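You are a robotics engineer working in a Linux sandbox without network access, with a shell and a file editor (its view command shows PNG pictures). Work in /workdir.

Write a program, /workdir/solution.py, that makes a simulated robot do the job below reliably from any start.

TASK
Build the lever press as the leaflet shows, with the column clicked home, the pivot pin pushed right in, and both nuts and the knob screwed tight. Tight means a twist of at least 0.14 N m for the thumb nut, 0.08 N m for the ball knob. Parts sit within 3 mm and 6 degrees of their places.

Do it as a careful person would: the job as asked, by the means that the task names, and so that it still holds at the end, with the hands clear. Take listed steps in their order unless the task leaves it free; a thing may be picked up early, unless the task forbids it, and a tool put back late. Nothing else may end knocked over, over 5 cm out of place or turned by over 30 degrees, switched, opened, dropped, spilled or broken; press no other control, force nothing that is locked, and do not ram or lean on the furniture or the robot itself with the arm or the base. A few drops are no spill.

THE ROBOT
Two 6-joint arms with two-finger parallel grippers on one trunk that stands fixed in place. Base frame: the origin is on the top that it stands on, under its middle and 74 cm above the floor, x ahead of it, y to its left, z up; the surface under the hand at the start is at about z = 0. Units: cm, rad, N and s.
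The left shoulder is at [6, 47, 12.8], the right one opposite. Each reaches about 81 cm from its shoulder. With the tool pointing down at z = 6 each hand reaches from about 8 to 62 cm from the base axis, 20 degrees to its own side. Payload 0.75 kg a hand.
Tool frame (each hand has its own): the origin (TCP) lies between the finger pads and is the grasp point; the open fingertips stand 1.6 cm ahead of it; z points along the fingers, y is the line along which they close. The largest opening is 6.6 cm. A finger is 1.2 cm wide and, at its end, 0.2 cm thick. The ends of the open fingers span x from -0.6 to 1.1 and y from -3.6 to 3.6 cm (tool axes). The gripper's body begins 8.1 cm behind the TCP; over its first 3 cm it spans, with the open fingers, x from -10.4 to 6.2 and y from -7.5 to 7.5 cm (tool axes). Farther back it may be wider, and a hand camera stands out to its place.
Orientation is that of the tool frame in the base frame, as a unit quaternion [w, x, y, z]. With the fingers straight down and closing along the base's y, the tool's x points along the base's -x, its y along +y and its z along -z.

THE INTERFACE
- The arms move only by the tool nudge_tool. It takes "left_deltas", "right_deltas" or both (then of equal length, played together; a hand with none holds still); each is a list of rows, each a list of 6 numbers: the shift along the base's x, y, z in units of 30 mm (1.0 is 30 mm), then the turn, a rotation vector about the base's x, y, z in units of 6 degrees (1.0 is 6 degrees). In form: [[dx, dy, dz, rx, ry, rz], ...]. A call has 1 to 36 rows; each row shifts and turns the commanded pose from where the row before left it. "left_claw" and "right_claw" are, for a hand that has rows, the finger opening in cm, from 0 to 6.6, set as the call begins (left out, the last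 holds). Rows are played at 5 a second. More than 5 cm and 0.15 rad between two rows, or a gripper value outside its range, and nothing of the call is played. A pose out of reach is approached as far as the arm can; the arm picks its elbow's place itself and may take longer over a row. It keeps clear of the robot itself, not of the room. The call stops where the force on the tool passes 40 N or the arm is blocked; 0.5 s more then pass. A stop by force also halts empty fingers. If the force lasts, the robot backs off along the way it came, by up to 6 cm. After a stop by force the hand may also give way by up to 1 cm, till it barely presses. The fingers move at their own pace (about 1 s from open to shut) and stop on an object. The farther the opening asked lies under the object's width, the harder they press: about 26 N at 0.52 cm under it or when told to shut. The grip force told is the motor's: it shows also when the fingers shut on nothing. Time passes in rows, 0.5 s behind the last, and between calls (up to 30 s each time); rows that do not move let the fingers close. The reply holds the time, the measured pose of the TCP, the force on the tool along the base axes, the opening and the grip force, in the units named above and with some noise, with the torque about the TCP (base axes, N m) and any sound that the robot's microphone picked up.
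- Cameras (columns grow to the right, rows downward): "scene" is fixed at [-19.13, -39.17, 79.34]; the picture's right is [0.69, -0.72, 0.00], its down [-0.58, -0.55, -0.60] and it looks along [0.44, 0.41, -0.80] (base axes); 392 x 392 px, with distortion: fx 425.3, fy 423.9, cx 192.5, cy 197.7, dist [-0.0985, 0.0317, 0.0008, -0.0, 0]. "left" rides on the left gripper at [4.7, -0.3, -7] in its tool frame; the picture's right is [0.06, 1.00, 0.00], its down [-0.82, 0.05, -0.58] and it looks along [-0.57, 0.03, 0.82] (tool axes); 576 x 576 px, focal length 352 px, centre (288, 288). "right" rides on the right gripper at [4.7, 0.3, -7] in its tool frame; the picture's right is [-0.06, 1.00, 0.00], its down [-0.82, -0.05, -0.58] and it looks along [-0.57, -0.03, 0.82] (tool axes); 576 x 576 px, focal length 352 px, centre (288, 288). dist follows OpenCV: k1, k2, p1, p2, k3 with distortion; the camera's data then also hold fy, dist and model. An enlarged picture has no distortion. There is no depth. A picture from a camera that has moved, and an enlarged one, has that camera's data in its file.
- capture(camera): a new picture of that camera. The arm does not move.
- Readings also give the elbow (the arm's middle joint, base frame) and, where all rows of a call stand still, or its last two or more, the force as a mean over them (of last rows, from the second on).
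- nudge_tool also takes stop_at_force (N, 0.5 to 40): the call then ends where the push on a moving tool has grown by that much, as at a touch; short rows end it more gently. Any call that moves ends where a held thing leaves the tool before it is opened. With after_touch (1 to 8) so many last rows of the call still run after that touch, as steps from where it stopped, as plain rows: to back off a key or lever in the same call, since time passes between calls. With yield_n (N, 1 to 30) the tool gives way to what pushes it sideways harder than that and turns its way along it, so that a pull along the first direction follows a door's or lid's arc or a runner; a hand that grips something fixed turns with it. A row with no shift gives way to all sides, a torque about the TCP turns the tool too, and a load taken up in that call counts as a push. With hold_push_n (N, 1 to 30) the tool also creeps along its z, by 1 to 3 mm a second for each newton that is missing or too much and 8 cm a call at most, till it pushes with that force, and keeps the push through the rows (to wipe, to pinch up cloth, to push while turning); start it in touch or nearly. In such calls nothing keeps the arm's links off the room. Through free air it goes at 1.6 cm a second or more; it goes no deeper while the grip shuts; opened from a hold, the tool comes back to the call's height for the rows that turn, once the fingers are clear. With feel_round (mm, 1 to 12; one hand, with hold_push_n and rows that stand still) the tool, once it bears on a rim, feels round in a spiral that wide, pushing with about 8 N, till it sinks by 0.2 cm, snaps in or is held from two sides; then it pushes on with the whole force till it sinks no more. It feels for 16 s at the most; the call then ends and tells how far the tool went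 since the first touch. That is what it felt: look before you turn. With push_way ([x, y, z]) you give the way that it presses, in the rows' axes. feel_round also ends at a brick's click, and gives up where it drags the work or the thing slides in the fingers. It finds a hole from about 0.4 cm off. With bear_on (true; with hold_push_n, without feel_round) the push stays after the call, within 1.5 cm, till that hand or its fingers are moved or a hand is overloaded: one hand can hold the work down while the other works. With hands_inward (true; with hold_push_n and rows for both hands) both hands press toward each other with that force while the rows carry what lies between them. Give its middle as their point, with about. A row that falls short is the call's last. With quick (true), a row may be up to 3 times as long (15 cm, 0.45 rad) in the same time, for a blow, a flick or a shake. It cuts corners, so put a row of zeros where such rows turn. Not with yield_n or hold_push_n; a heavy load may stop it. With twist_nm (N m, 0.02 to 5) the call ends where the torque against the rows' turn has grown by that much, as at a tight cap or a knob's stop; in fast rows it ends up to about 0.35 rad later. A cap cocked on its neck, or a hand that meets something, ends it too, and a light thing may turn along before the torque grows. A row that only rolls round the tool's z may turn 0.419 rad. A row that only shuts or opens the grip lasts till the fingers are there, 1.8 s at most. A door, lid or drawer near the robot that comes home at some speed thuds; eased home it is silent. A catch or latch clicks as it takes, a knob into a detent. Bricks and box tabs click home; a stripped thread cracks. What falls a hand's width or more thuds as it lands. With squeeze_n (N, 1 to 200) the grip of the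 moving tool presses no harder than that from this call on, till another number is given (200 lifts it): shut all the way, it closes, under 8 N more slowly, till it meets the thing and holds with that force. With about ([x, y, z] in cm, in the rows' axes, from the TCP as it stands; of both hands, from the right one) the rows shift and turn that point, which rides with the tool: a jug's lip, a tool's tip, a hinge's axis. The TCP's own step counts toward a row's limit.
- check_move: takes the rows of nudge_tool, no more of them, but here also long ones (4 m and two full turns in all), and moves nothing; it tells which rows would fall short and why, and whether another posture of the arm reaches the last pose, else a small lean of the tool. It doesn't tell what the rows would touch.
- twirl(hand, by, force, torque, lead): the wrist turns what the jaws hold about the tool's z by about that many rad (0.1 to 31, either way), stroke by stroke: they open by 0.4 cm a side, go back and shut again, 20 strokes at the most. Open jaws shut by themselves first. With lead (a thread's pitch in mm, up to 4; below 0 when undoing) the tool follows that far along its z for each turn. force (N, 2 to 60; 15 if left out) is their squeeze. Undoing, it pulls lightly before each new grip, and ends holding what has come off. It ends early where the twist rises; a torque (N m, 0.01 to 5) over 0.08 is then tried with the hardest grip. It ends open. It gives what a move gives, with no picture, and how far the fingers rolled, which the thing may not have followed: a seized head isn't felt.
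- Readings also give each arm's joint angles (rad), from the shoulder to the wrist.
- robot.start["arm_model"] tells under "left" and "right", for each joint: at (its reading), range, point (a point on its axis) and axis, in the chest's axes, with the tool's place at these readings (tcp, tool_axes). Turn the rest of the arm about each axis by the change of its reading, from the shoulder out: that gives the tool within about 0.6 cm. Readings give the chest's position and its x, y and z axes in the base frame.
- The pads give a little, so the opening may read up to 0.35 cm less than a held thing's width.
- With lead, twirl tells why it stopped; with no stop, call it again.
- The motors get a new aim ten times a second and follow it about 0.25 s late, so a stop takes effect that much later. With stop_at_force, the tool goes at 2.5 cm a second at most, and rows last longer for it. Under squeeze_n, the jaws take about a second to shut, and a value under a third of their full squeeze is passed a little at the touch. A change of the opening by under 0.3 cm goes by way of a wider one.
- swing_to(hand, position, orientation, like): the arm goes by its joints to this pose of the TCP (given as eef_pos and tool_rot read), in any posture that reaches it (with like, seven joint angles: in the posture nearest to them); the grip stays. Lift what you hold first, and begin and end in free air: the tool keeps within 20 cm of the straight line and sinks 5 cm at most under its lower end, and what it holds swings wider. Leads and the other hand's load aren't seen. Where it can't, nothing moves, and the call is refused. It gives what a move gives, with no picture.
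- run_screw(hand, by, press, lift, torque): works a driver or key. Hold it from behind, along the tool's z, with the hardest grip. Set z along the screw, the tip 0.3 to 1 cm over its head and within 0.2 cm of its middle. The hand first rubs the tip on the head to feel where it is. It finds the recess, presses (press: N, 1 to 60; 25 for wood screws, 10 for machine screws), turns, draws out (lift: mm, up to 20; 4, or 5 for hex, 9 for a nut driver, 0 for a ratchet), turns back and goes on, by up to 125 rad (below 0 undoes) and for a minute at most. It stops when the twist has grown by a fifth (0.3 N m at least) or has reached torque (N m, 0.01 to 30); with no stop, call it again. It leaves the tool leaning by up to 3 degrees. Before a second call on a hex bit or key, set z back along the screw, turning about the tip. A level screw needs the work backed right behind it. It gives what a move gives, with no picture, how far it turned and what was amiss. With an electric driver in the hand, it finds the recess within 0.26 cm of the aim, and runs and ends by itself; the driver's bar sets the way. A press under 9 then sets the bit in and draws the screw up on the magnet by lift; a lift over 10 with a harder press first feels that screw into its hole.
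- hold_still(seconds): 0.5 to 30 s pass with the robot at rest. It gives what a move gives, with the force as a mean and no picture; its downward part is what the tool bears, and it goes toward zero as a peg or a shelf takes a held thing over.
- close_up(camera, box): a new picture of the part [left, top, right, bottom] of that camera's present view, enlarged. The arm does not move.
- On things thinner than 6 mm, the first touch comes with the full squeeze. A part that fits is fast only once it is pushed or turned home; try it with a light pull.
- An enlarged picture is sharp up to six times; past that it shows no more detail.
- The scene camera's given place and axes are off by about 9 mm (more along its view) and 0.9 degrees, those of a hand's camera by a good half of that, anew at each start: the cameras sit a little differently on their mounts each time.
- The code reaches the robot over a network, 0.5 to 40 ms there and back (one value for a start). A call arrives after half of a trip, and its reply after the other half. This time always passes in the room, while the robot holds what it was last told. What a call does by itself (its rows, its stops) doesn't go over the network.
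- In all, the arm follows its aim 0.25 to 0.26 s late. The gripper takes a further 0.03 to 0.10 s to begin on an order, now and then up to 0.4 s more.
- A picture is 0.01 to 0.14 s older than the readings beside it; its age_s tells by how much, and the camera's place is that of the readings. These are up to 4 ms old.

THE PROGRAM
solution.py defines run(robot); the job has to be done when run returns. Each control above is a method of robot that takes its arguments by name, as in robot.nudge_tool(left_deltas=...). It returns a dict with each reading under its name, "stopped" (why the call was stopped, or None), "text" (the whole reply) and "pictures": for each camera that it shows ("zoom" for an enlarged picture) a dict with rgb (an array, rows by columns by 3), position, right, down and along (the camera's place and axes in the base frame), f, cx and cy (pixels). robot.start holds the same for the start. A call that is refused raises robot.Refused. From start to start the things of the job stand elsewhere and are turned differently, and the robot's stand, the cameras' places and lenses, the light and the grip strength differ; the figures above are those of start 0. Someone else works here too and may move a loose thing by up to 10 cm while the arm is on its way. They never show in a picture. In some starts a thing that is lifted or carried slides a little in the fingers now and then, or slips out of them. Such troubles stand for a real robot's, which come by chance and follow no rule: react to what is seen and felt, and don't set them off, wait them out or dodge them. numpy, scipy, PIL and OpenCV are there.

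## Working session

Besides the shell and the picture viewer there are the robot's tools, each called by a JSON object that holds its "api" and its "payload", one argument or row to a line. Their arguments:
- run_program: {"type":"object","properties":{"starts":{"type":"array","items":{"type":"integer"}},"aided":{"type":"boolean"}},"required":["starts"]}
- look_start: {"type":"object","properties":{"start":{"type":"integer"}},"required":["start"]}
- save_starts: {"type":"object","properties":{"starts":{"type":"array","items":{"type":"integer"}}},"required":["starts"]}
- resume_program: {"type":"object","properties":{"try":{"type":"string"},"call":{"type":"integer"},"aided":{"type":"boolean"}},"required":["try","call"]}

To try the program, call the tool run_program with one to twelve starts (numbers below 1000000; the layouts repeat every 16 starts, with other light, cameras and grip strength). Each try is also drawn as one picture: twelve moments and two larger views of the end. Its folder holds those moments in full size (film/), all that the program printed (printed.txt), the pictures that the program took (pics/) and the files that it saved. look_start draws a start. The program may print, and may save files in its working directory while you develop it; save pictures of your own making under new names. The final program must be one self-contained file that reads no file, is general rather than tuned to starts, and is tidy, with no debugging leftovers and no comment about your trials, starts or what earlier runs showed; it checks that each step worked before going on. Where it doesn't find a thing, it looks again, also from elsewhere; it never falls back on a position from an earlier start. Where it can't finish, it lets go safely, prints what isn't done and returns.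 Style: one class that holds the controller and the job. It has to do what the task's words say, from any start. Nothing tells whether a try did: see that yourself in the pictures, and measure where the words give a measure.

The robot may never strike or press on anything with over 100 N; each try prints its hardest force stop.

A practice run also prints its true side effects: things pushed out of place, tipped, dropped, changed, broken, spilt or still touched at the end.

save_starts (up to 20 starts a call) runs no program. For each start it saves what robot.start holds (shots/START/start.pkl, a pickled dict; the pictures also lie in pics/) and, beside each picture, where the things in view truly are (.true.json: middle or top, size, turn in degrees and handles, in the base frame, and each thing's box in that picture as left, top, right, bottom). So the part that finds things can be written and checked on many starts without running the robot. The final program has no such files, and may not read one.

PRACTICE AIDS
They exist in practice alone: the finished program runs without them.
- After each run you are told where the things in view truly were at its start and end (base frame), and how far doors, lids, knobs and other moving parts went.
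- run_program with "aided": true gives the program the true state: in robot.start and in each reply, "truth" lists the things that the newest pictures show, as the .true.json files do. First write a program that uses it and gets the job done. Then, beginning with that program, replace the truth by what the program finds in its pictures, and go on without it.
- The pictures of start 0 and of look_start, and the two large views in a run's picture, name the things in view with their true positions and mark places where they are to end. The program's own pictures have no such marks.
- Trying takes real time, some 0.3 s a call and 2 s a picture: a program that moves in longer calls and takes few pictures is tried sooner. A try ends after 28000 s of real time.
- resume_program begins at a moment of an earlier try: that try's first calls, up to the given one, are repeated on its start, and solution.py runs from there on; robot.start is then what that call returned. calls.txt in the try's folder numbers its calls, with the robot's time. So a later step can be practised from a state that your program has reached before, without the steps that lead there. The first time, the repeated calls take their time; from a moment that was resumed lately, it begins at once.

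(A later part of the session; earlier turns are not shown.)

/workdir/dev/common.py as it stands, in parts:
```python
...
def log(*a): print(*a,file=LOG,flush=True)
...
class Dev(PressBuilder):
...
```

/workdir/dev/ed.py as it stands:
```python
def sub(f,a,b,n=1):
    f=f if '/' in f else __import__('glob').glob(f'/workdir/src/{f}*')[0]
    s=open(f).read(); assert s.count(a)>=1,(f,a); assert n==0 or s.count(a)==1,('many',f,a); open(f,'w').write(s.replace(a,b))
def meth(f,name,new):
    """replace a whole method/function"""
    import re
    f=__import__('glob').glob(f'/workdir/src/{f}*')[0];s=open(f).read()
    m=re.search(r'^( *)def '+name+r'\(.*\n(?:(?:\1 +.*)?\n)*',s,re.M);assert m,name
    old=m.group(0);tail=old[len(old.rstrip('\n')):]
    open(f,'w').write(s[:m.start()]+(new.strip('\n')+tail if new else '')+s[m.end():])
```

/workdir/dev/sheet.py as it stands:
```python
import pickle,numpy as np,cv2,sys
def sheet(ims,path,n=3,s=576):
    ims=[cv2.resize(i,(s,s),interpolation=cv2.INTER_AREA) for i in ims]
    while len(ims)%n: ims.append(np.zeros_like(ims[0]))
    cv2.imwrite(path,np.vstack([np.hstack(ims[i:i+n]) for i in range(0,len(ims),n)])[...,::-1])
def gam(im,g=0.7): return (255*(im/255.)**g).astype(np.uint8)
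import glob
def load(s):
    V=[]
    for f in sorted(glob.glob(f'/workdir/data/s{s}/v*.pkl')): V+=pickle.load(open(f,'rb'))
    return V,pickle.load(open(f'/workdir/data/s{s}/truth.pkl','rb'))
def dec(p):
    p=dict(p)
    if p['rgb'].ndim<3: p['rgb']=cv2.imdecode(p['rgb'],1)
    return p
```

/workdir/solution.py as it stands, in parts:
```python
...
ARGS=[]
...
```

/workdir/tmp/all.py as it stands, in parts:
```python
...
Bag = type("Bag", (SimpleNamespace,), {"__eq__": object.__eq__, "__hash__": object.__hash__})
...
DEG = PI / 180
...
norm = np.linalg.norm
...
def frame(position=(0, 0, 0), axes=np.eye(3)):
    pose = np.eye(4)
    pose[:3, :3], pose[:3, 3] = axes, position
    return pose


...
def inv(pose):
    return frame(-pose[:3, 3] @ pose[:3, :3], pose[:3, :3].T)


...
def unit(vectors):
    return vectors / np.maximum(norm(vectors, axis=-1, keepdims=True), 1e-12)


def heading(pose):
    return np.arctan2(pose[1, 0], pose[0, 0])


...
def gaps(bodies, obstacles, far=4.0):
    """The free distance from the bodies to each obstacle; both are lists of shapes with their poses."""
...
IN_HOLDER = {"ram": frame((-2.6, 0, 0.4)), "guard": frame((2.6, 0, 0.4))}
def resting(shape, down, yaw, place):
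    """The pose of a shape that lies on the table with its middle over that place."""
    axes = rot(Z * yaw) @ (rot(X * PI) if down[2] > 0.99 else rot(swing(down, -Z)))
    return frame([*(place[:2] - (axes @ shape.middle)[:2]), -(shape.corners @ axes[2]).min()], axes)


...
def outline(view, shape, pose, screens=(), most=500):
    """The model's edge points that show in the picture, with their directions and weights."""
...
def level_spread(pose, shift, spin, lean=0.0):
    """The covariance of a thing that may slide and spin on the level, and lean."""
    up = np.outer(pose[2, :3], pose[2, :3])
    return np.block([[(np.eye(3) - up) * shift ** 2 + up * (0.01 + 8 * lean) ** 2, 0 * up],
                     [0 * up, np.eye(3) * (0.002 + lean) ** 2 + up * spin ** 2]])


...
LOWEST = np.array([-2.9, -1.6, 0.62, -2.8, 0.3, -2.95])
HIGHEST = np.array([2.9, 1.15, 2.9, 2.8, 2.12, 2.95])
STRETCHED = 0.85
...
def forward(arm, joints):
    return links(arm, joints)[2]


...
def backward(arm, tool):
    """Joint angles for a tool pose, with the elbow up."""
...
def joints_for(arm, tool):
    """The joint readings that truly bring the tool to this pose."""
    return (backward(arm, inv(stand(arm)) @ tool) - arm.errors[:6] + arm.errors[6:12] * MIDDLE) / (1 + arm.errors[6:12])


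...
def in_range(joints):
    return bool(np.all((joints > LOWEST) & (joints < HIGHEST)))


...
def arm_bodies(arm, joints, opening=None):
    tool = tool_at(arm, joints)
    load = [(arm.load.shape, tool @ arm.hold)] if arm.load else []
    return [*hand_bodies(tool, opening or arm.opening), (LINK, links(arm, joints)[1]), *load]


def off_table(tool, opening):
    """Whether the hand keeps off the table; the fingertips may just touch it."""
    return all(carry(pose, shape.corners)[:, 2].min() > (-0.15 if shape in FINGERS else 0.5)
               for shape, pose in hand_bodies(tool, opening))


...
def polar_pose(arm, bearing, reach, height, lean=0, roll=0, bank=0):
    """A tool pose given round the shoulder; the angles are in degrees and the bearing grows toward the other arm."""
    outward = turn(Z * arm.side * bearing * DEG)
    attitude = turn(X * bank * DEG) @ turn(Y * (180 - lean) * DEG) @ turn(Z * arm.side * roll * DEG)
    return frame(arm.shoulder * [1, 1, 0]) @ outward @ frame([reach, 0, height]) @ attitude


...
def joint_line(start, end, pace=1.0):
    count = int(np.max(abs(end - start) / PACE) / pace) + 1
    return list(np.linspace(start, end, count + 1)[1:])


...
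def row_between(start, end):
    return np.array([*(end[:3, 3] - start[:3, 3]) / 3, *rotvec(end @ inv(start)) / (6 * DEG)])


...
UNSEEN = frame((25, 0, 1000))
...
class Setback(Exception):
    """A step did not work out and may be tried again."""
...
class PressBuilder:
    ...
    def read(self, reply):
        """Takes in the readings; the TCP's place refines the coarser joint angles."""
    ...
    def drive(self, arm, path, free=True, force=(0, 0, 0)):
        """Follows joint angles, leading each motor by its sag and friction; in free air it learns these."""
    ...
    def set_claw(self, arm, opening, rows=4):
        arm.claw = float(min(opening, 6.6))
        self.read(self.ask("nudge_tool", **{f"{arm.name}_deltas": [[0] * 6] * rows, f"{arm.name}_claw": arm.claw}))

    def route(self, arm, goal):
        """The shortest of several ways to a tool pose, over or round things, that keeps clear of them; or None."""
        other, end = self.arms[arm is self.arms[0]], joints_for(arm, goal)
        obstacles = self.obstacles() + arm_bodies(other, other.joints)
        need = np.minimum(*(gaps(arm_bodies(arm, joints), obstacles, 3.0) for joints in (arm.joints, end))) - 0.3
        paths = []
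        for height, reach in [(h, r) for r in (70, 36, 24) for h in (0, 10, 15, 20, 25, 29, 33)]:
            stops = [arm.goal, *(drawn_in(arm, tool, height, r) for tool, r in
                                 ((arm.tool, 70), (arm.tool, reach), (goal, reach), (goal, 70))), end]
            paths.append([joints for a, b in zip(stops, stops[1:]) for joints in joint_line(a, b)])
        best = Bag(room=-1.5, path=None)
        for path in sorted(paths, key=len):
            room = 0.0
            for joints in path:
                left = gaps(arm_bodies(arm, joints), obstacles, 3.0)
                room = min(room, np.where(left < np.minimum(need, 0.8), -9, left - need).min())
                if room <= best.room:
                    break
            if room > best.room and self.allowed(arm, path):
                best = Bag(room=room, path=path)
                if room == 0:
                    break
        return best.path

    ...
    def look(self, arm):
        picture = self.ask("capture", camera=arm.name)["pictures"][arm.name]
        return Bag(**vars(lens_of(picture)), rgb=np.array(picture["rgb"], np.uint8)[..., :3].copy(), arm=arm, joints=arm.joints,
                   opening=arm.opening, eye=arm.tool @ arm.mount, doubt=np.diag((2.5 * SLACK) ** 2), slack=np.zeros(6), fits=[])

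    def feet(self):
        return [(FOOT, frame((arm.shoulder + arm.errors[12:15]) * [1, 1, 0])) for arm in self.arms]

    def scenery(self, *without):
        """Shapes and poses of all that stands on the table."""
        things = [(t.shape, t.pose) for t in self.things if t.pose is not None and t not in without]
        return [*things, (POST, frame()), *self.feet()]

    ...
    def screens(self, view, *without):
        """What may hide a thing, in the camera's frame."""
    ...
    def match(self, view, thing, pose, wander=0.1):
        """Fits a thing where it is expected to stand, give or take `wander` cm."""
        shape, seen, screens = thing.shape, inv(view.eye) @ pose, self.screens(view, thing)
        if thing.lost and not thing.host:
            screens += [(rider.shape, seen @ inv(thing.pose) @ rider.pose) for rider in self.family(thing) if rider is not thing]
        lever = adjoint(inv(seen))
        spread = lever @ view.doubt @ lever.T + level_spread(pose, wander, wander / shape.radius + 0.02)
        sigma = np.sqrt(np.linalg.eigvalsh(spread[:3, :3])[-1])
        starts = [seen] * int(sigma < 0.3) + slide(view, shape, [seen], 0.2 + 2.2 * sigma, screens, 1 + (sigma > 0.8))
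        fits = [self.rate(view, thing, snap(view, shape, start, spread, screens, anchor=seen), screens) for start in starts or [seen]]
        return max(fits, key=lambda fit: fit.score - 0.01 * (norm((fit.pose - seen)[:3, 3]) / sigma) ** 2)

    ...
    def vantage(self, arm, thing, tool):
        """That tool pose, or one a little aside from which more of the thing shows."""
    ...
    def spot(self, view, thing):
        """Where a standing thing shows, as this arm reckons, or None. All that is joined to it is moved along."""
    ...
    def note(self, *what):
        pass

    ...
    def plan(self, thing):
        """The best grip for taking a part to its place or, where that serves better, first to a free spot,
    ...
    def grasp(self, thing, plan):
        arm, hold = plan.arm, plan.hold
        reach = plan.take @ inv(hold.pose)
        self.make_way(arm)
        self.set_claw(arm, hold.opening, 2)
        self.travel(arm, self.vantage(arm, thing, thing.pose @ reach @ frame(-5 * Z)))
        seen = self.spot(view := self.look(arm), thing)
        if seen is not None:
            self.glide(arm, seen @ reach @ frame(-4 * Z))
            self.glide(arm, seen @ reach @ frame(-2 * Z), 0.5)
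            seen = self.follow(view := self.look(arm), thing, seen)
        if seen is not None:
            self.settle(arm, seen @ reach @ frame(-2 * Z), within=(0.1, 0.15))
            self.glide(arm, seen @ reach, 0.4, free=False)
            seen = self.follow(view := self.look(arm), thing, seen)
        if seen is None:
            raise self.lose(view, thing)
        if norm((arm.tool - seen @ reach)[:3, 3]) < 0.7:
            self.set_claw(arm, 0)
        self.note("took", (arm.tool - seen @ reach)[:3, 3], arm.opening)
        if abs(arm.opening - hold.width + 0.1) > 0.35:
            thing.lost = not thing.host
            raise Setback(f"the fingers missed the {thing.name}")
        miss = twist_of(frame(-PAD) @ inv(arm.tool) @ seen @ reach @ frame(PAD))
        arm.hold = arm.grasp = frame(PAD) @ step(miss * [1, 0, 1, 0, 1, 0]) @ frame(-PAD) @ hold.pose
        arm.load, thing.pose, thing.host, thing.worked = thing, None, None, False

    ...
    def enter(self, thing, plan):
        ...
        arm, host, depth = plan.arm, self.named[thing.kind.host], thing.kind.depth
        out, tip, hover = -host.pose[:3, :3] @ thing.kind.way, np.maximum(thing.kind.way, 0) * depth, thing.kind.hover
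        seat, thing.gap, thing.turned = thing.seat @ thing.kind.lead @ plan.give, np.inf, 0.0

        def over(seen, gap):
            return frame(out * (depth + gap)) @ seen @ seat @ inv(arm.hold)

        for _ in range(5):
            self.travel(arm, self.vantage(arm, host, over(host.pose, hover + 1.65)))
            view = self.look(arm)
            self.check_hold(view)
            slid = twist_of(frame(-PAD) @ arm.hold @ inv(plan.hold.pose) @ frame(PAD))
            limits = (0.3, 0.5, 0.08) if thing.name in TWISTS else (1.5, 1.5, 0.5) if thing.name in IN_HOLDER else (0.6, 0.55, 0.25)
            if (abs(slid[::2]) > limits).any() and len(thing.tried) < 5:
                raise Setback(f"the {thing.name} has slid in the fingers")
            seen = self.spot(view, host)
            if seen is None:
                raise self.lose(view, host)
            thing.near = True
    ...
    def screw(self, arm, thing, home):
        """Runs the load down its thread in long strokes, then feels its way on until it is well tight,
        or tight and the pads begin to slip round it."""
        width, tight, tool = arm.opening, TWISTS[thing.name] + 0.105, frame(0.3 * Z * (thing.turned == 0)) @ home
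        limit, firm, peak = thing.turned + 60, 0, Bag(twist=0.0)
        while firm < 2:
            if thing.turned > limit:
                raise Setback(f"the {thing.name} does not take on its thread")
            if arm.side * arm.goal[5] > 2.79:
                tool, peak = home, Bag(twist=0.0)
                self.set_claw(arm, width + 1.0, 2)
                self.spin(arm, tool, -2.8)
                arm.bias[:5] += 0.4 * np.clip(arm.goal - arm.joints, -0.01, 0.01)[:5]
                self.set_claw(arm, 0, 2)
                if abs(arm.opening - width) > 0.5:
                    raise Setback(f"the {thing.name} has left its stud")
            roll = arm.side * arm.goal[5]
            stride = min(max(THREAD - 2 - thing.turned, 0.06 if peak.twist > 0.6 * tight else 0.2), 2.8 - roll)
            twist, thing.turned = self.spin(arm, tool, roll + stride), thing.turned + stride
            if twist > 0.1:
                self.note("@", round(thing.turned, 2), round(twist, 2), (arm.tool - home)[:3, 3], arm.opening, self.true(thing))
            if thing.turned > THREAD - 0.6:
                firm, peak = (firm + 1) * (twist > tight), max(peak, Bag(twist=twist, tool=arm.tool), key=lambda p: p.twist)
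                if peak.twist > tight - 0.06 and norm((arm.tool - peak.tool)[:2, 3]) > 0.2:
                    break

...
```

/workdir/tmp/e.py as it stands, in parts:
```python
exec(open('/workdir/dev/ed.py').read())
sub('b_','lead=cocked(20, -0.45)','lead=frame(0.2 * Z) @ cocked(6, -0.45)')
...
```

View /workdir/tmp/a.png

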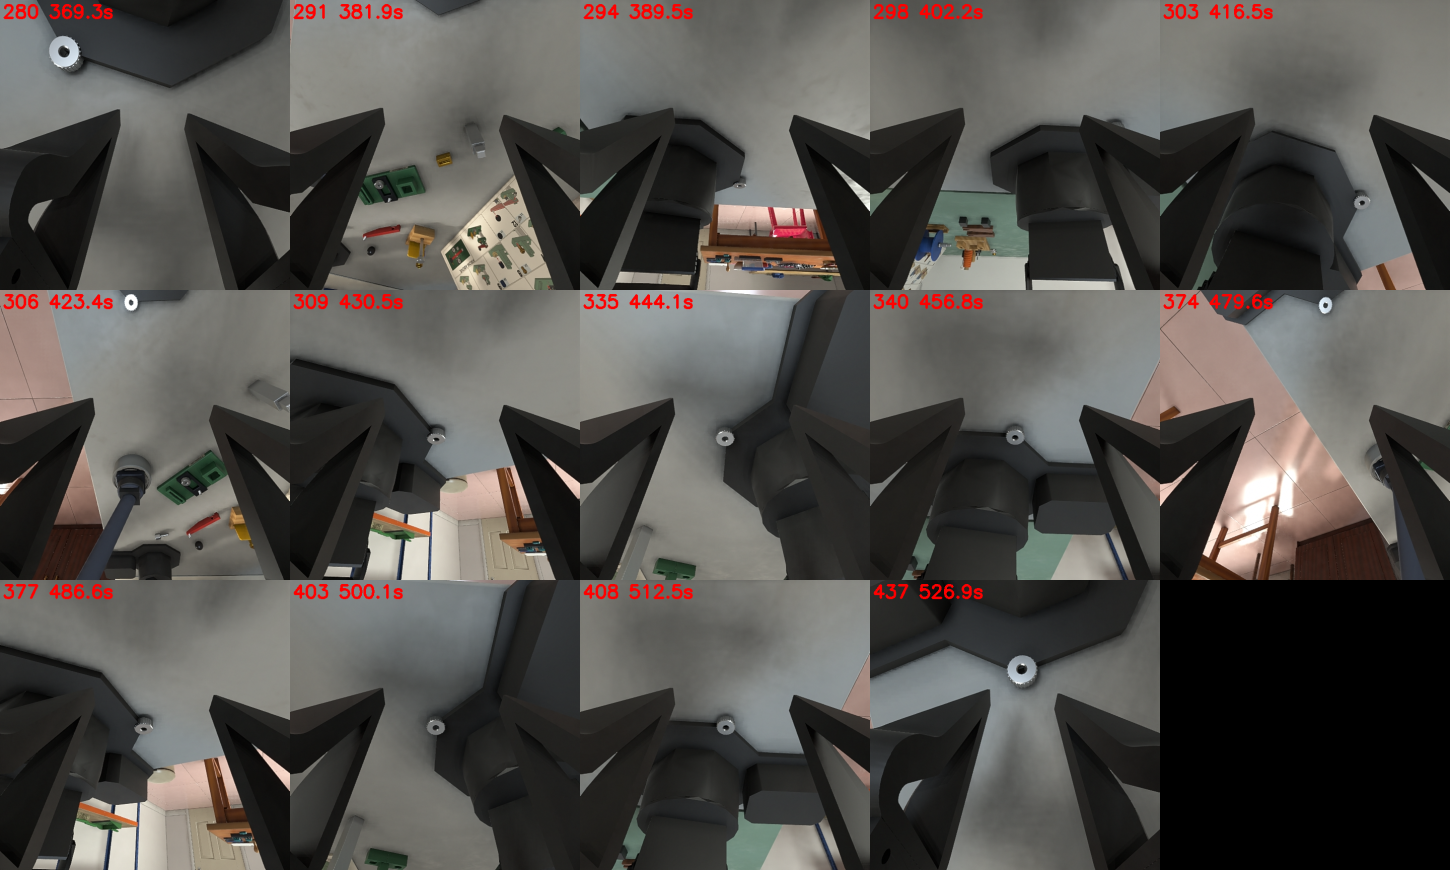

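```bash
cd /workdir && cat > tmp/e1.py <<'EOF'
exec(open('/workdir/dev/ed.py').read())
sub('f_',"level_spread(pose, wander, wander / shape.radius + 0.02)","level_spread(pose, wander, wander / shape.radius + 0.02, 0.02 * (thing.name in IN_HOLDER))")
meth('f_','vantage','''
    def approach(self, arm, thing, tool):
        """Goes to that tool pose, or to one a little aside from which more of the thing shows, and takes a view."""
        found, obstacles, across = [], self.scenery(), unit(tool[:3, 1] * [1, 1, 0])
        joints = joints_for(arm, tool)
        room, bend = gaps(arm_bodies(arm, joints), obstacles, 1.5).min(), min(joints[2], STRETCHED)
        for x, y in ((0, 0), (3, 0), (-3, 0), (0, 3), (0, -3), (2, 3), (2, -3), (-2, 3), (-2, -3)):
            moved = frame(x * np.cross(Z, across) + y * across) @ tool
            joints = joints_for(arm, moved)
            if in_range(joints) and joints[2] >= bend and gaps(arm_bodies(arm, joints), obstacles, 1.5).min() >= room:
                view = Bag(**vars(arm.lens), arm=arm, eye=moved @ arm.mount, opening=arm.opening)
                length = outline(view, thing.shape, inv(view.eye) @ thing.pose, self.screens(view, thing)).weight.sum()
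                found.append((length / (1 + 0.05 * np.hypot(x, y)), moved))
        self.travel(arm, *[moved for _, moved in sorted(found, key=lambda entry: -entry[0])[:2]], tool)
        return self.look(arm)
''')
meth('e_','travel','''
    def travel(self, arm, *goals):
        """Goes to the first of these tool poses to which there is a way."""
        for goal in goals:
            if path := self.route(arm, goal):
                return self.drive(arm, path)
        raise Setback(f"the {arm.name} arm has no clear way")
''')
sub('g_','''        self.travel(arm, self.vantage(arm, thing, thing.pose @ reach @ frame(-5 * Z)))
        seen = self.spot(view := self.look(arm), thing)
''','''        seen = self.spot(view := self.approach(arm, thing, thing.pose @ reach @ frame(-5 * Z)), thing)
''')
sub('g_','''            self.travel(arm, self.vantage(arm, host, over(host.pose, hover + 1.65)))
            view = self.look(arm)
''','''            view = self.approach(arm, host, over(host.pose, hover + 1.65))
''')
sub('e_','''    def route(self''','''    def pinch(self, arm, width, rows=4):
        """Shuts the fingers, which may be late to start. Tells whether they close on something that wide."""
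        for count in (rows, 4):
            self.set_claw(arm, 0, count)
            if abs(arm.opening - width) < 0.35:
                return True
        return False

    def route(self''')
sub('g_','''        if norm((arm.tool - seen @ reach)[:3, 3]) < 0.7:
            self.set_claw(arm, 0)
        self.note("took", (arm.tool - seen @ reach)[:3, 3], arm.opening)
        if abs(arm.opening - hold.width + 0.1) > 0.35:
''','''        self.note("took", (arm.tool - seen @ reach)[:3, 3], arm.opening)
        if norm((arm.tool - seen @ reach)[:3, 3]) > 0.7 or not self.pinch(arm, hold.width - 0.1):
''')
sub('h_','''                self.set_claw(arm, 0, 2)
                if abs(arm.opening - width) > 0.5:
                    raise Setback(f"the {thing.name} has left its stud")''','''                if not self.pinch(arm, width, 2):
                    raise Setback(f"the fingers did not close on the {thing.name} again")''')
EOF
python3 tmp/e1.py; grep -n "vantage" src/*.py dev/*.py | head; cat > dev/ft.py <<'EOF'
def run(robot):
    b=Dev(robot,*ARGS[0].split(':'));globals()['CAP']=9000
    for name in ARGS[1:]:
        t=b.named[name];old=t.pose;a=min(b.arms,key=lambda a:norm(a.shoulder-old[:3,3]));foot=b.feet()[b.arms.index(a)]
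        keep={u:u.pose for u in b.parts if u is not t and norm((u.pose[:3,3]-a.shoulder)[:2])<24}
        for u in keep: u.pose=UNSEEN
        for ang in range(-20,146,15):
            for r in np.arange(9,25,.1):
                P=resting(t.shape,-Z,heading(old),foot[1][:3,3]+r*np.array([np.cos(ang*DEG),a.side*np.sin(ang*DEG),0]))
                if gaps([(t.shape,P)],[foot])[0]>-.1: break
            t.pose=P;n=b.robot.n
            try: p=b.plan(t);res=(p.hold.rank,p.hold.tilt,round(p.cost,1),round(p.hold.opening-p.hold.width,1))
            except Setback: res='NONE'
            log('RES',name,ang,round(r,1),res,b.robot.n-n)
        t.pose=old
        for u in keep: u.pose=keep[u]
EOF
python3 build.py ft 065_start104:survey nut nest pin; grep "CHECKPOINT survey" runs/065_start104/log.txt
```

```text
CHECKPOINT survey real 141 cpu 20 48
```

{"api": "resume_program", "payload": {
  "try": "065_start104",
  "call": 48,
  "aided": true
}}

```text
start 104: the program ran to its end; ended at 572 s after 1655 calls; force stops 0; side effects: none; picture: runs/066_start104/film.png
truly, at the start (base frame, cm): press base middle [24.8, -3.5, 1.9], turned -140.0 degrees; die plate middle [2.9, 8.7, 0.5], turned -82.0 degrees; brass nest middle [25.8, 11.7, 1.2], turned -42.0 degrees; press head middle [44.5, 26.4, 4.4], turned 67.0 degrees; guide bush middle [40.8, -33.6, 1.9], turned 152.0 degrees; return spring middle [39.8, -29.2, 1.1], turned 167.0 degrees; steel ram middle [34.4, -18.3, 5.2], turned -84.0 degrees; finger guard middle [34.9, -23.4, 3.4], turned -84.0 degrees; red lever middle [21.9, -23.7, 1.6], turned -136.0 degrees; pivot pin middle [8.7, -30.2, 0.9], turned -73.0 degrees; thumb nut middle [12.2, 30.8, 0.7], turned -29.0 degrees; thumb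 nut middle [8.8, 35.6, 0.7], turned -19.0 degrees; square column middle [27.2, 21.6, 5.6], turned -48.0 degrees; ball knob middle [22.4, -36.2, 1.4], turned 164.0 degrees; wooden holder middle [34.7, -20.9, 1.5], turned -84.0 degrees; leaflet middle [55.1, -4.5, 13.3], turned -89.0 degrees
truly, at the end (base frame, cm): press base middle [24.8, -3.5, 1.9], turned -140.0 degrees; die plate middle [2.9, 8.7, 0.5], turned -82.0 degrees; brass nest middle [25.8, 11.7, 1.2], turned -42.0 degrees; press head middle [44.5, 26.4, 4.4], turned 67.0 degrees; guide bush middle [40.8, -33.6, 1.9], turned 152.0 degrees; return spring middle [39.8, -29.2, 1.1], turned 167.0 degrees; steel ram middle [34.4, -18.3, 5.2], turned -84.0 degrees; finger guard middle [34.9, -23.4, 3.4], turned -84.0 degrees; red lever middle [21.9, -23.7, 1.6], turned -136.0 degrees; pivot pin middle [8.7, -30.2, 0.9], turned -73.0 degrees; thumb nut middle [12.2, 30.8, 0.7], turned -29.0 degrees; thumb nut middle [8.8, 35.6, 0.7], turned -19.0 degrees; square column middle [27.2, 21.6, 5.6], turned -48.0 degrees; ball knob middle [22.4, -36.2, 1.4], turned 164.0 degrees; wooden holder middle [34.7, -20.9, 1.5], turned -84.0 degrees
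```

```bash
cd /workdir && grep RES runs/066*/log.txt
```

```text
RES nut -20 11.8 NONE 95
RES nut -5 11.2 NONE 50
RES nut 10 11.4 NONE 58
RES nut 25 11.9 NONE 98
RES nut 40 11.2 NONE 32
RES nut 55 11.4 NONE 36
RES nut 70 11.8 NONE 90
RES nut 85 11.2 NONE 42
RES nut 100 11.4 NONE 52
RES nut 115 11.9 NONE 88
RES nut 130 11.2 NONE 42
RES nut 145 11.4 NONE 34
RES nest -20 12.9 (0, 40, np.float64(11.9), 1.5) 46
RES nest -5 12.2 NONE 140
RES nest 10 12.3 (2, 40, np.float64(21.4), 1.5) 153
RES nest 25 11.8 (3, 40, np.float64(21.4), 1.5) 29
RES nest 40 11.3 NONE 19
RES nest 55 11.5 NONE 36
RES nest 70 12.5 (0, 40, np.float64(13.9), 1.5) 159
RES nest 85 12.2 (1, -50, np.float64(20.0), 1.5) 49
RES nest 100 12.4 (0, -50, np.float64(16.1), 1.5) 146
RES nest 115 12.6 (0, 30, np.float64(7.6), 1.5) 37
RES nest 130 12.0 (0, 40, np.float64(8.9), 1.5) 22
RES nest 145 12.1 NONE 37
RES pin -20 13.5 NONE 5
RES pin -5 12.8 NONE 4
RES pin 10 12.9 NONE 4
RES pin 25 13.5 NONE 18
RES pin 40 12.8 NONE 2
RES pin 55 12.9 NONE 2
RES pin 70 12.5 NONE 3
RES pin 85 11.8 NONE 4
RES pin 100 11.9 NONE 12
RES pin 115 11.4 NONE 8
RES pin 130 11.6 NONE 3
RES pin 145 11.8 NONE 0
```

```bash
cd /workdir && cat > tmp/mv.py <<'EOF'
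exec(open('/workdir/dev/off.py').read())
import re
for d in sorted(glob.glob('/workdir/runs/0*_start*')):
    if not os.path.exists(d+'/ck_survey.pkl'): continue
    txt=open(d+'/log.txt').read()
    for m in re.finditer(r'SETBACK the (\w+) is not where it was',txt):
        n=m.group(1);a=re.findall(r'found '+n+r' .*\n.*found truly (\[[^\]]*\]) yaw (\S+)',txt[:m.start()]);b=re.findall(r'found '+n+r' .*\n.*found truly (\[[^\]]*\]) yaw (\S+)',txt[m.start():])
        if a and b:
            B=np.array(eval(b[0][0]));A=min((np.array(eval(x[0])) for x in a[-2:]),key=lambda p:norm(p-B));f=lambda p:round(min(norm(p[:2]-[6,s*47]) for s in(1,-1)),1)
            if norm(A-B)>.5: print(os.path.basename(d),n,A[:2],B[:2],round(norm(A-B),1),'foot',f(A),f(B),a[-1][1],b[0][1])
print(len(glob.glob('/workdir/runs/0*_start*/ck_survey.pkl')))
EOF
python3 tmp/mv.py; grep "CHECK" runs/066*/log.txt | sed 's/.*short by/short by/' | cut -c1-16 | sort | uniq -c | sort -k4n | head -30 | tr '\n' ' '
```

```text
052_start2 bush [ 28.5 -48.1] [ 21.4 -45.6] 7.5 foot 22.5 15.5 152.0 149.0
058_start16 spring [ 17.1 -10.8] [14.1  6.6] 17.7 foot 37.9 41.2 49.0 109.0
059_start32 spring [ 17.1 -10.8] [ 21.8 -14. ] 5.7 foot 37.9 36.6 49.0 49.0
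059_start37 bush [ 10.3 -29.8] [ 17.5 -26.8] 7.8 foot 17.7 23.2 36.0 35.0
059_start38 plate [-10.9  36.6] [8.3 8. ] 34.4 foot 19.8 39.1 -156.0 180.0
059_start38 spring [ 40.9 -31.6] [ 49.  -33.2] 8.3 foot 38.1 45.2 106.0 104.0
062_start43 nut [18.6 31.3] [22.6  2.6] 29.0 foot 20.1 47.4 -52.0 100.0
062_start44 pin [ 16.  -30.2] [  8.7 -28.6] 7.5 foot 19.6 18.6 -65.0 -56.0
062_start53 knob [  4.7 -31.7] [ 11.9 -31. ] 7.2 foot 15.4 17.1 118.0 117.0
062_start56 bush [ 40.8 -33.6] [ 34.8 -29.4] 7.3 foot 37.3 33.8 152.0 152.0
063_start59 nut [18.6 31.3] [23.   4.2] 27.5 foot 20.1 46.1 -52.0 -127.0
063_start60 nest [36.1 21.3] [13.1 14.9] 23.9 foot 39.6 32.9 -84.0 -31.0
063_start62 nut [16.9 19.5] [26.  20.1] 9.1 foot 29.6 33.5 35.0 39.0
065_start69 plate [37.6 41.4] [31.9 43.4] 6.0 foot 32.1 26.1 46.0 45.0
065_start69 nut [ 9.7 24.2] [21.6 43.5] 22.7 foot 23.1 16.0 46.0 -39.0
065_start73 nut [13.8 35. ] [19.1 31.3] 6.5 foot 14.3 20.4 -116.0 71.0
065_start82 plate [17.9 -9.4] [20.4 -4.9] 5.1 foot 39.4 44.5 157.0 157.0
61
      8 short by 0.3 cm       20 short by 0.4 cm       47 short by 0.5 cm       44 short by 0.6 cm       26 short by 0.7 cm       32 short by 0.8 cm       25 short by 0.9 cm       21 short by 1.0 cm       56 short by 1.1 cm       59 short by 1.2 cm       32 short by 1.3 cm       44 short by 1.4 cm       39 short by 1.5 cm       43 short by 1.6 cm       25 short by 1.7 cm       14 short by 1.8 cm       16 short by 1.9 cm       43 short by 2.0 cm       54 short by 2.1 cm       24 short by 2.2 cm       27 short by 2.3 cm       19 short by 2.4 cm       25 short by 2.5 cm       10 short by 2.6 cm       15 short by 2.7 cm        7 short by 2.8 cm        8 short by 2.9 cm        8 short by 3.0 cm       18 short by 3.1 cm        6 short by 3.2 cm  
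```

```bash
cd /workdir && cat > dev/gd.py <<'EOF'
def run(robot):
    import re
    b=Dev(robot,*ARGS[0].split(':'));a=b.arms[0]
    def least(bear,h,lean,roll,bank=0):
        P=lambda r,h:polar_pose(a,bear,r,h,lean,roll,bank)@frame([-.4,0,-1.6])
        J=[backward(a,P(r,z)) for r,z in((19,24),(19,10),(19,h),(16,h),(14,h),(12,h),(10,h),(7,h))]
        if not in_range(J[-3]) or not off_table(P(12,h),a.opening): return ' -- '
        path=joint_line(a.goal,np.clip(J[0],LOWEST,HIGHEST),5)+J[1:];poses=[a.aim]+[forward(a,j) for j in path]
        t=robot.check_move(left_deltas=[row_between(*x).tolist() for x in zip(poses,poses[1:])])['text']
        m=re.search(r'\(row (\d+): ([^;]*); short by ([\d.]+)',t)
        if not m: return 'free'
        k=int(m.group(1))-len(path)-1
        return '%4.1f%s'%((19,19,19,16,14,12,10,7)[k]+float(m.group(3)),'' if 'body' in m.group(2) else '*') if k>-6 else 'early'
    for w in .3,2.9,3.7,6.4:
        b.set_claw(a,w)
        for roll in 0,45,90,165: log('RES w',w,'roll',roll,[least(45,.3,l,roll) for l in(0,-15,-30,-40,-50,-60,-70)])
        if w==3.7:
            for h in 1.5,3,5,7,10: log('RES h',h,[least(45,h,l,0) for l in(0,-15,-30,-40,-50,-60,-70)])
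            log('RES bear',[least(x,.3,-40,0) for x in range(-20,160,15)])
EOF
python3 build.py gd 065_start104:survey
```

```text
(no output)
```

{"api": "resume_program", "payload": {
  "try": "065_start104",
  "call": 48,
  "aided": true
}}

```text
start 104: the program ran to its end; ended at 92 s after 88 calls; force stops 0; side effects: none; picture: runs/067_start104/film.png
truly, at the start (base frame, cm): press base middle [24.8, -3.5, 1.9], turned -140.0 degrees; die plate middle [2.9, 8.7, 0.5], turned -82.0 degrees; brass nest middle [25.8, 11.7, 1.2], turned -42.0 degrees; press head middle [44.5, 26.4, 4.4], turned 67.0 degrees; guide bush middle [40.8, -33.6, 1.9], turned 152.0 degrees; return spring middle [39.8, -29.2, 1.1], turned 167.0 degrees; steel ram middle [34.4, -18.3, 5.2], turned -84.0 degrees; finger guard middle [34.9, -23.4, 3.4], turned -84.0 degrees; red lever middle [21.9, -23.7, 1.6], turned -136.0 degrees; pivot pin middle [8.7, -30.2, 0.9], turned -73.0 degrees; thumb nut middle [12.2, 30.8, 0.7], turned -29.0 degrees; thumb nut middle [8.8, 35.6, 0.7], turned -19.0 degrees; square column middle [27.2, 21.6, 5.6], turned -48.0 degrees; ball knob middle [22.4, -36.2, 1.4], turned 164.0 degrees; wooden holder middle [34.7, -20.9, 1.5], turned -84.0 degrees; leaflet middle [55.1, -4.5, 13.3], turned -89.0 degrees
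truly, at the end (base frame, cm): press base middle [24.8, -3.5, 1.9], turned -140.0 degrees; die plate middle [2.9, 8.7, 0.5], turned -82.0 degrees; brass nest middle [25.8, 11.7, 1.2], turned -42.0 degrees; press head middle [44.5, 26.4, 4.4], turned 67.0 degrees; guide bush middle [40.8, -33.6, 1.9], turned 152.0 degrees; return spring middle [39.8, -29.2, 1.1], turned 167.0 degrees; steel ram middle [34.4, -18.3, 5.2], turned -84.0 degrees; finger guard middle [34.9, -23.4, 3.4], turned -84.0 degrees; red lever middle [21.9, -23.7, 1.6], turned -136.0 degrees; pivot pin middle [8.7, -30.2, 0.9], turned -73.0 degrees; thumb nut middle [12.2, 30.8, 0.7], turned -29.0 degrees; thumb nut middle [8.8, 35.6, 0.7], turned -19.0 degrees; square column middle [27.2, 21.6, 5.6], turned -48.0 degrees; ball knob middle [22.4, -36.2, 1.4], turned 164.0 degrees; wooden holder middle [34.7, -20.9, 1.5], turned -84.0 degrees
```

```bash
cd /workdir && grep RES runs/067*/log.txt | tr -d "',"
```

```text
RES w 0.3 roll 0 [14.2 12.4 11.3 10.6  --   --   -- ]
RES w 0.3 roll 45 [15.4 13.6 11.9 11.3  --   --   -- ]
RES w 0.3 roll 90 [14.5 12.6 11.7 11.2 10.7  --   -- ]
RES w 0.3 roll 165 [16.0 13.2 11.9 11.5 10.8  --   -- ]
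RES w 2.9 roll 0 [14.1 12.2 11.1 10.5  --   --   -- ]
RES w 2.9 roll 45 [16.4 14.5  --   --   --   --   -- ]
RES w 2.9 roll 90 [15.8 13.9  --   --   --   --   -- ]
RES w 2.9 roll 165 [16.0 13.2 11.9  --   --   --   -- ]
RES w 3.7 roll 0 [14.0 12.2 11.0 10.5  --   --   -- ]
RES w 3.7 roll 45 [16.7  --   --   --   --   --   -- ]
RES w 3.7 roll 90 [16.2  --   --   --   --   --   -- ]
RES w 3.7 roll 165 [16.0 13.2  --   --   --   --   -- ]
RES h 1.5 [14.0 12.2 11.5 11.2  --   --   -- ]
RES h 3 [13.2 12.2 12.2 12.0 12.0  --   -- ]
RES h 5 [12.7 12.3 12.2 12.2 12.1  --   -- ]
RES h 7 [12.4 12.3 12.2 12.1 12.1 12.0  -- ]
RES h 10 [ 7.4 free free free free free free]
RES bear [10.6 10.4 10.1 10.5 10.5 10.4  9.7  9.9 10.4 10.1 10.4 15.7]
RES w 6.4 roll 0 [13.4 11.7 10.6 10.1  --   --   -- ]
RES w 6.4 roll 45 [17.4  --   --   --   --   --   -- ]
RES w 6.4 roll 90 [17.5  --   --   --   --   --   -- ]
RES w 6.4 roll 165 [16.0 12.8  --   --   --   --   -- ]
```

```bash
cd /workdir && ls && wc -l src/*.py && cat build.py
```

```text
build.py
data
dev
final.py
pics
runs
shots
solution.py
src
start0
tmp
   191 src/a_geom.py
   129 src/b_kit.py
   254 src/c_vision.py
   185 src/d_arm.py
   217 src/e_control.py
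   446 src/f_sight.py
   290 src/g_plan.py
   258 src/h_steps.py
  1970 total
import glob,sys
src=''.join(open(f).read() for f in sorted(glob.glob('/workdir/src/*.py')))
def strip(src):
    src=src.replace('\n    def note(self, *what):\n        pass\n','').replace('except self.robot.Refused as why:\n            self.note','except self.robot.Refused:\n            self.note')
    L=[l for l in src.split('\n') if not l.strip().startswith(('self.note(','self.save('))]
    ind=lambda l:len(l)-len(l.lstrip())
    return '\n'.join(l for l,m in zip(L,L[1:]+['']) if not(l.endswith(':') and l.strip().startswith(('if ','for ')) and ind(m)<=ind(l)))
if len(sys.argv)==1: src=strip(src);open('/workdir/final.py','w').write(src)
else:
    src="import os\nos.environ['OMP_NUM_THREADS']=os.environ['OPENBLAS_NUM_THREADS']='1'\n"+src+'\n\n'+open('/workdir/dev/tr.py').read()+open('/workdir/dev/common.py').read()+'\nARGS='+repr(sys.argv[2:])+'\n'+open(f'/workdir/dev/{sys.argv[1]}.py').read()
open('/workdir/solution.py','w').write(src)
import ast,builtins,re
def lint(src,final):
    import symtable
    top=symtable.symtable(src,'s','exec');G={s.get_name() for s in top.get_symbols() if s.is_assigned() or s.is_imported() or s.is_namespace()}|set(dir(builtins))
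    def walk(t):
        for s in t.get_symbols():
            if s.is_global() and s.get_name() not in G: print('UNDEFINED',s.get_name(),'in',t.get_name())
        for c in t.get_children(): walk(c)
    walk(top);tree=ast.parse(src)
    D={n.name for n in ast.walk(tree) if isinstance(n,ast.FunctionDef)};S={n.attr for n in ast.walk(tree) if isinstance(n,ast.Attribute) and isinstance(n.ctx,ast.Store)}
    for a in set(re.findall(r'self\.(\w+)',src))-D-S: print('NO ATTR',a)
    if final:
        for n in (G-set(dir(builtins)))|D:
            if len(re.findall(r'\b'+n+r'\b',src))<2: print('UNUSED',n)
lint(src,len(sys.argv)==1)
```

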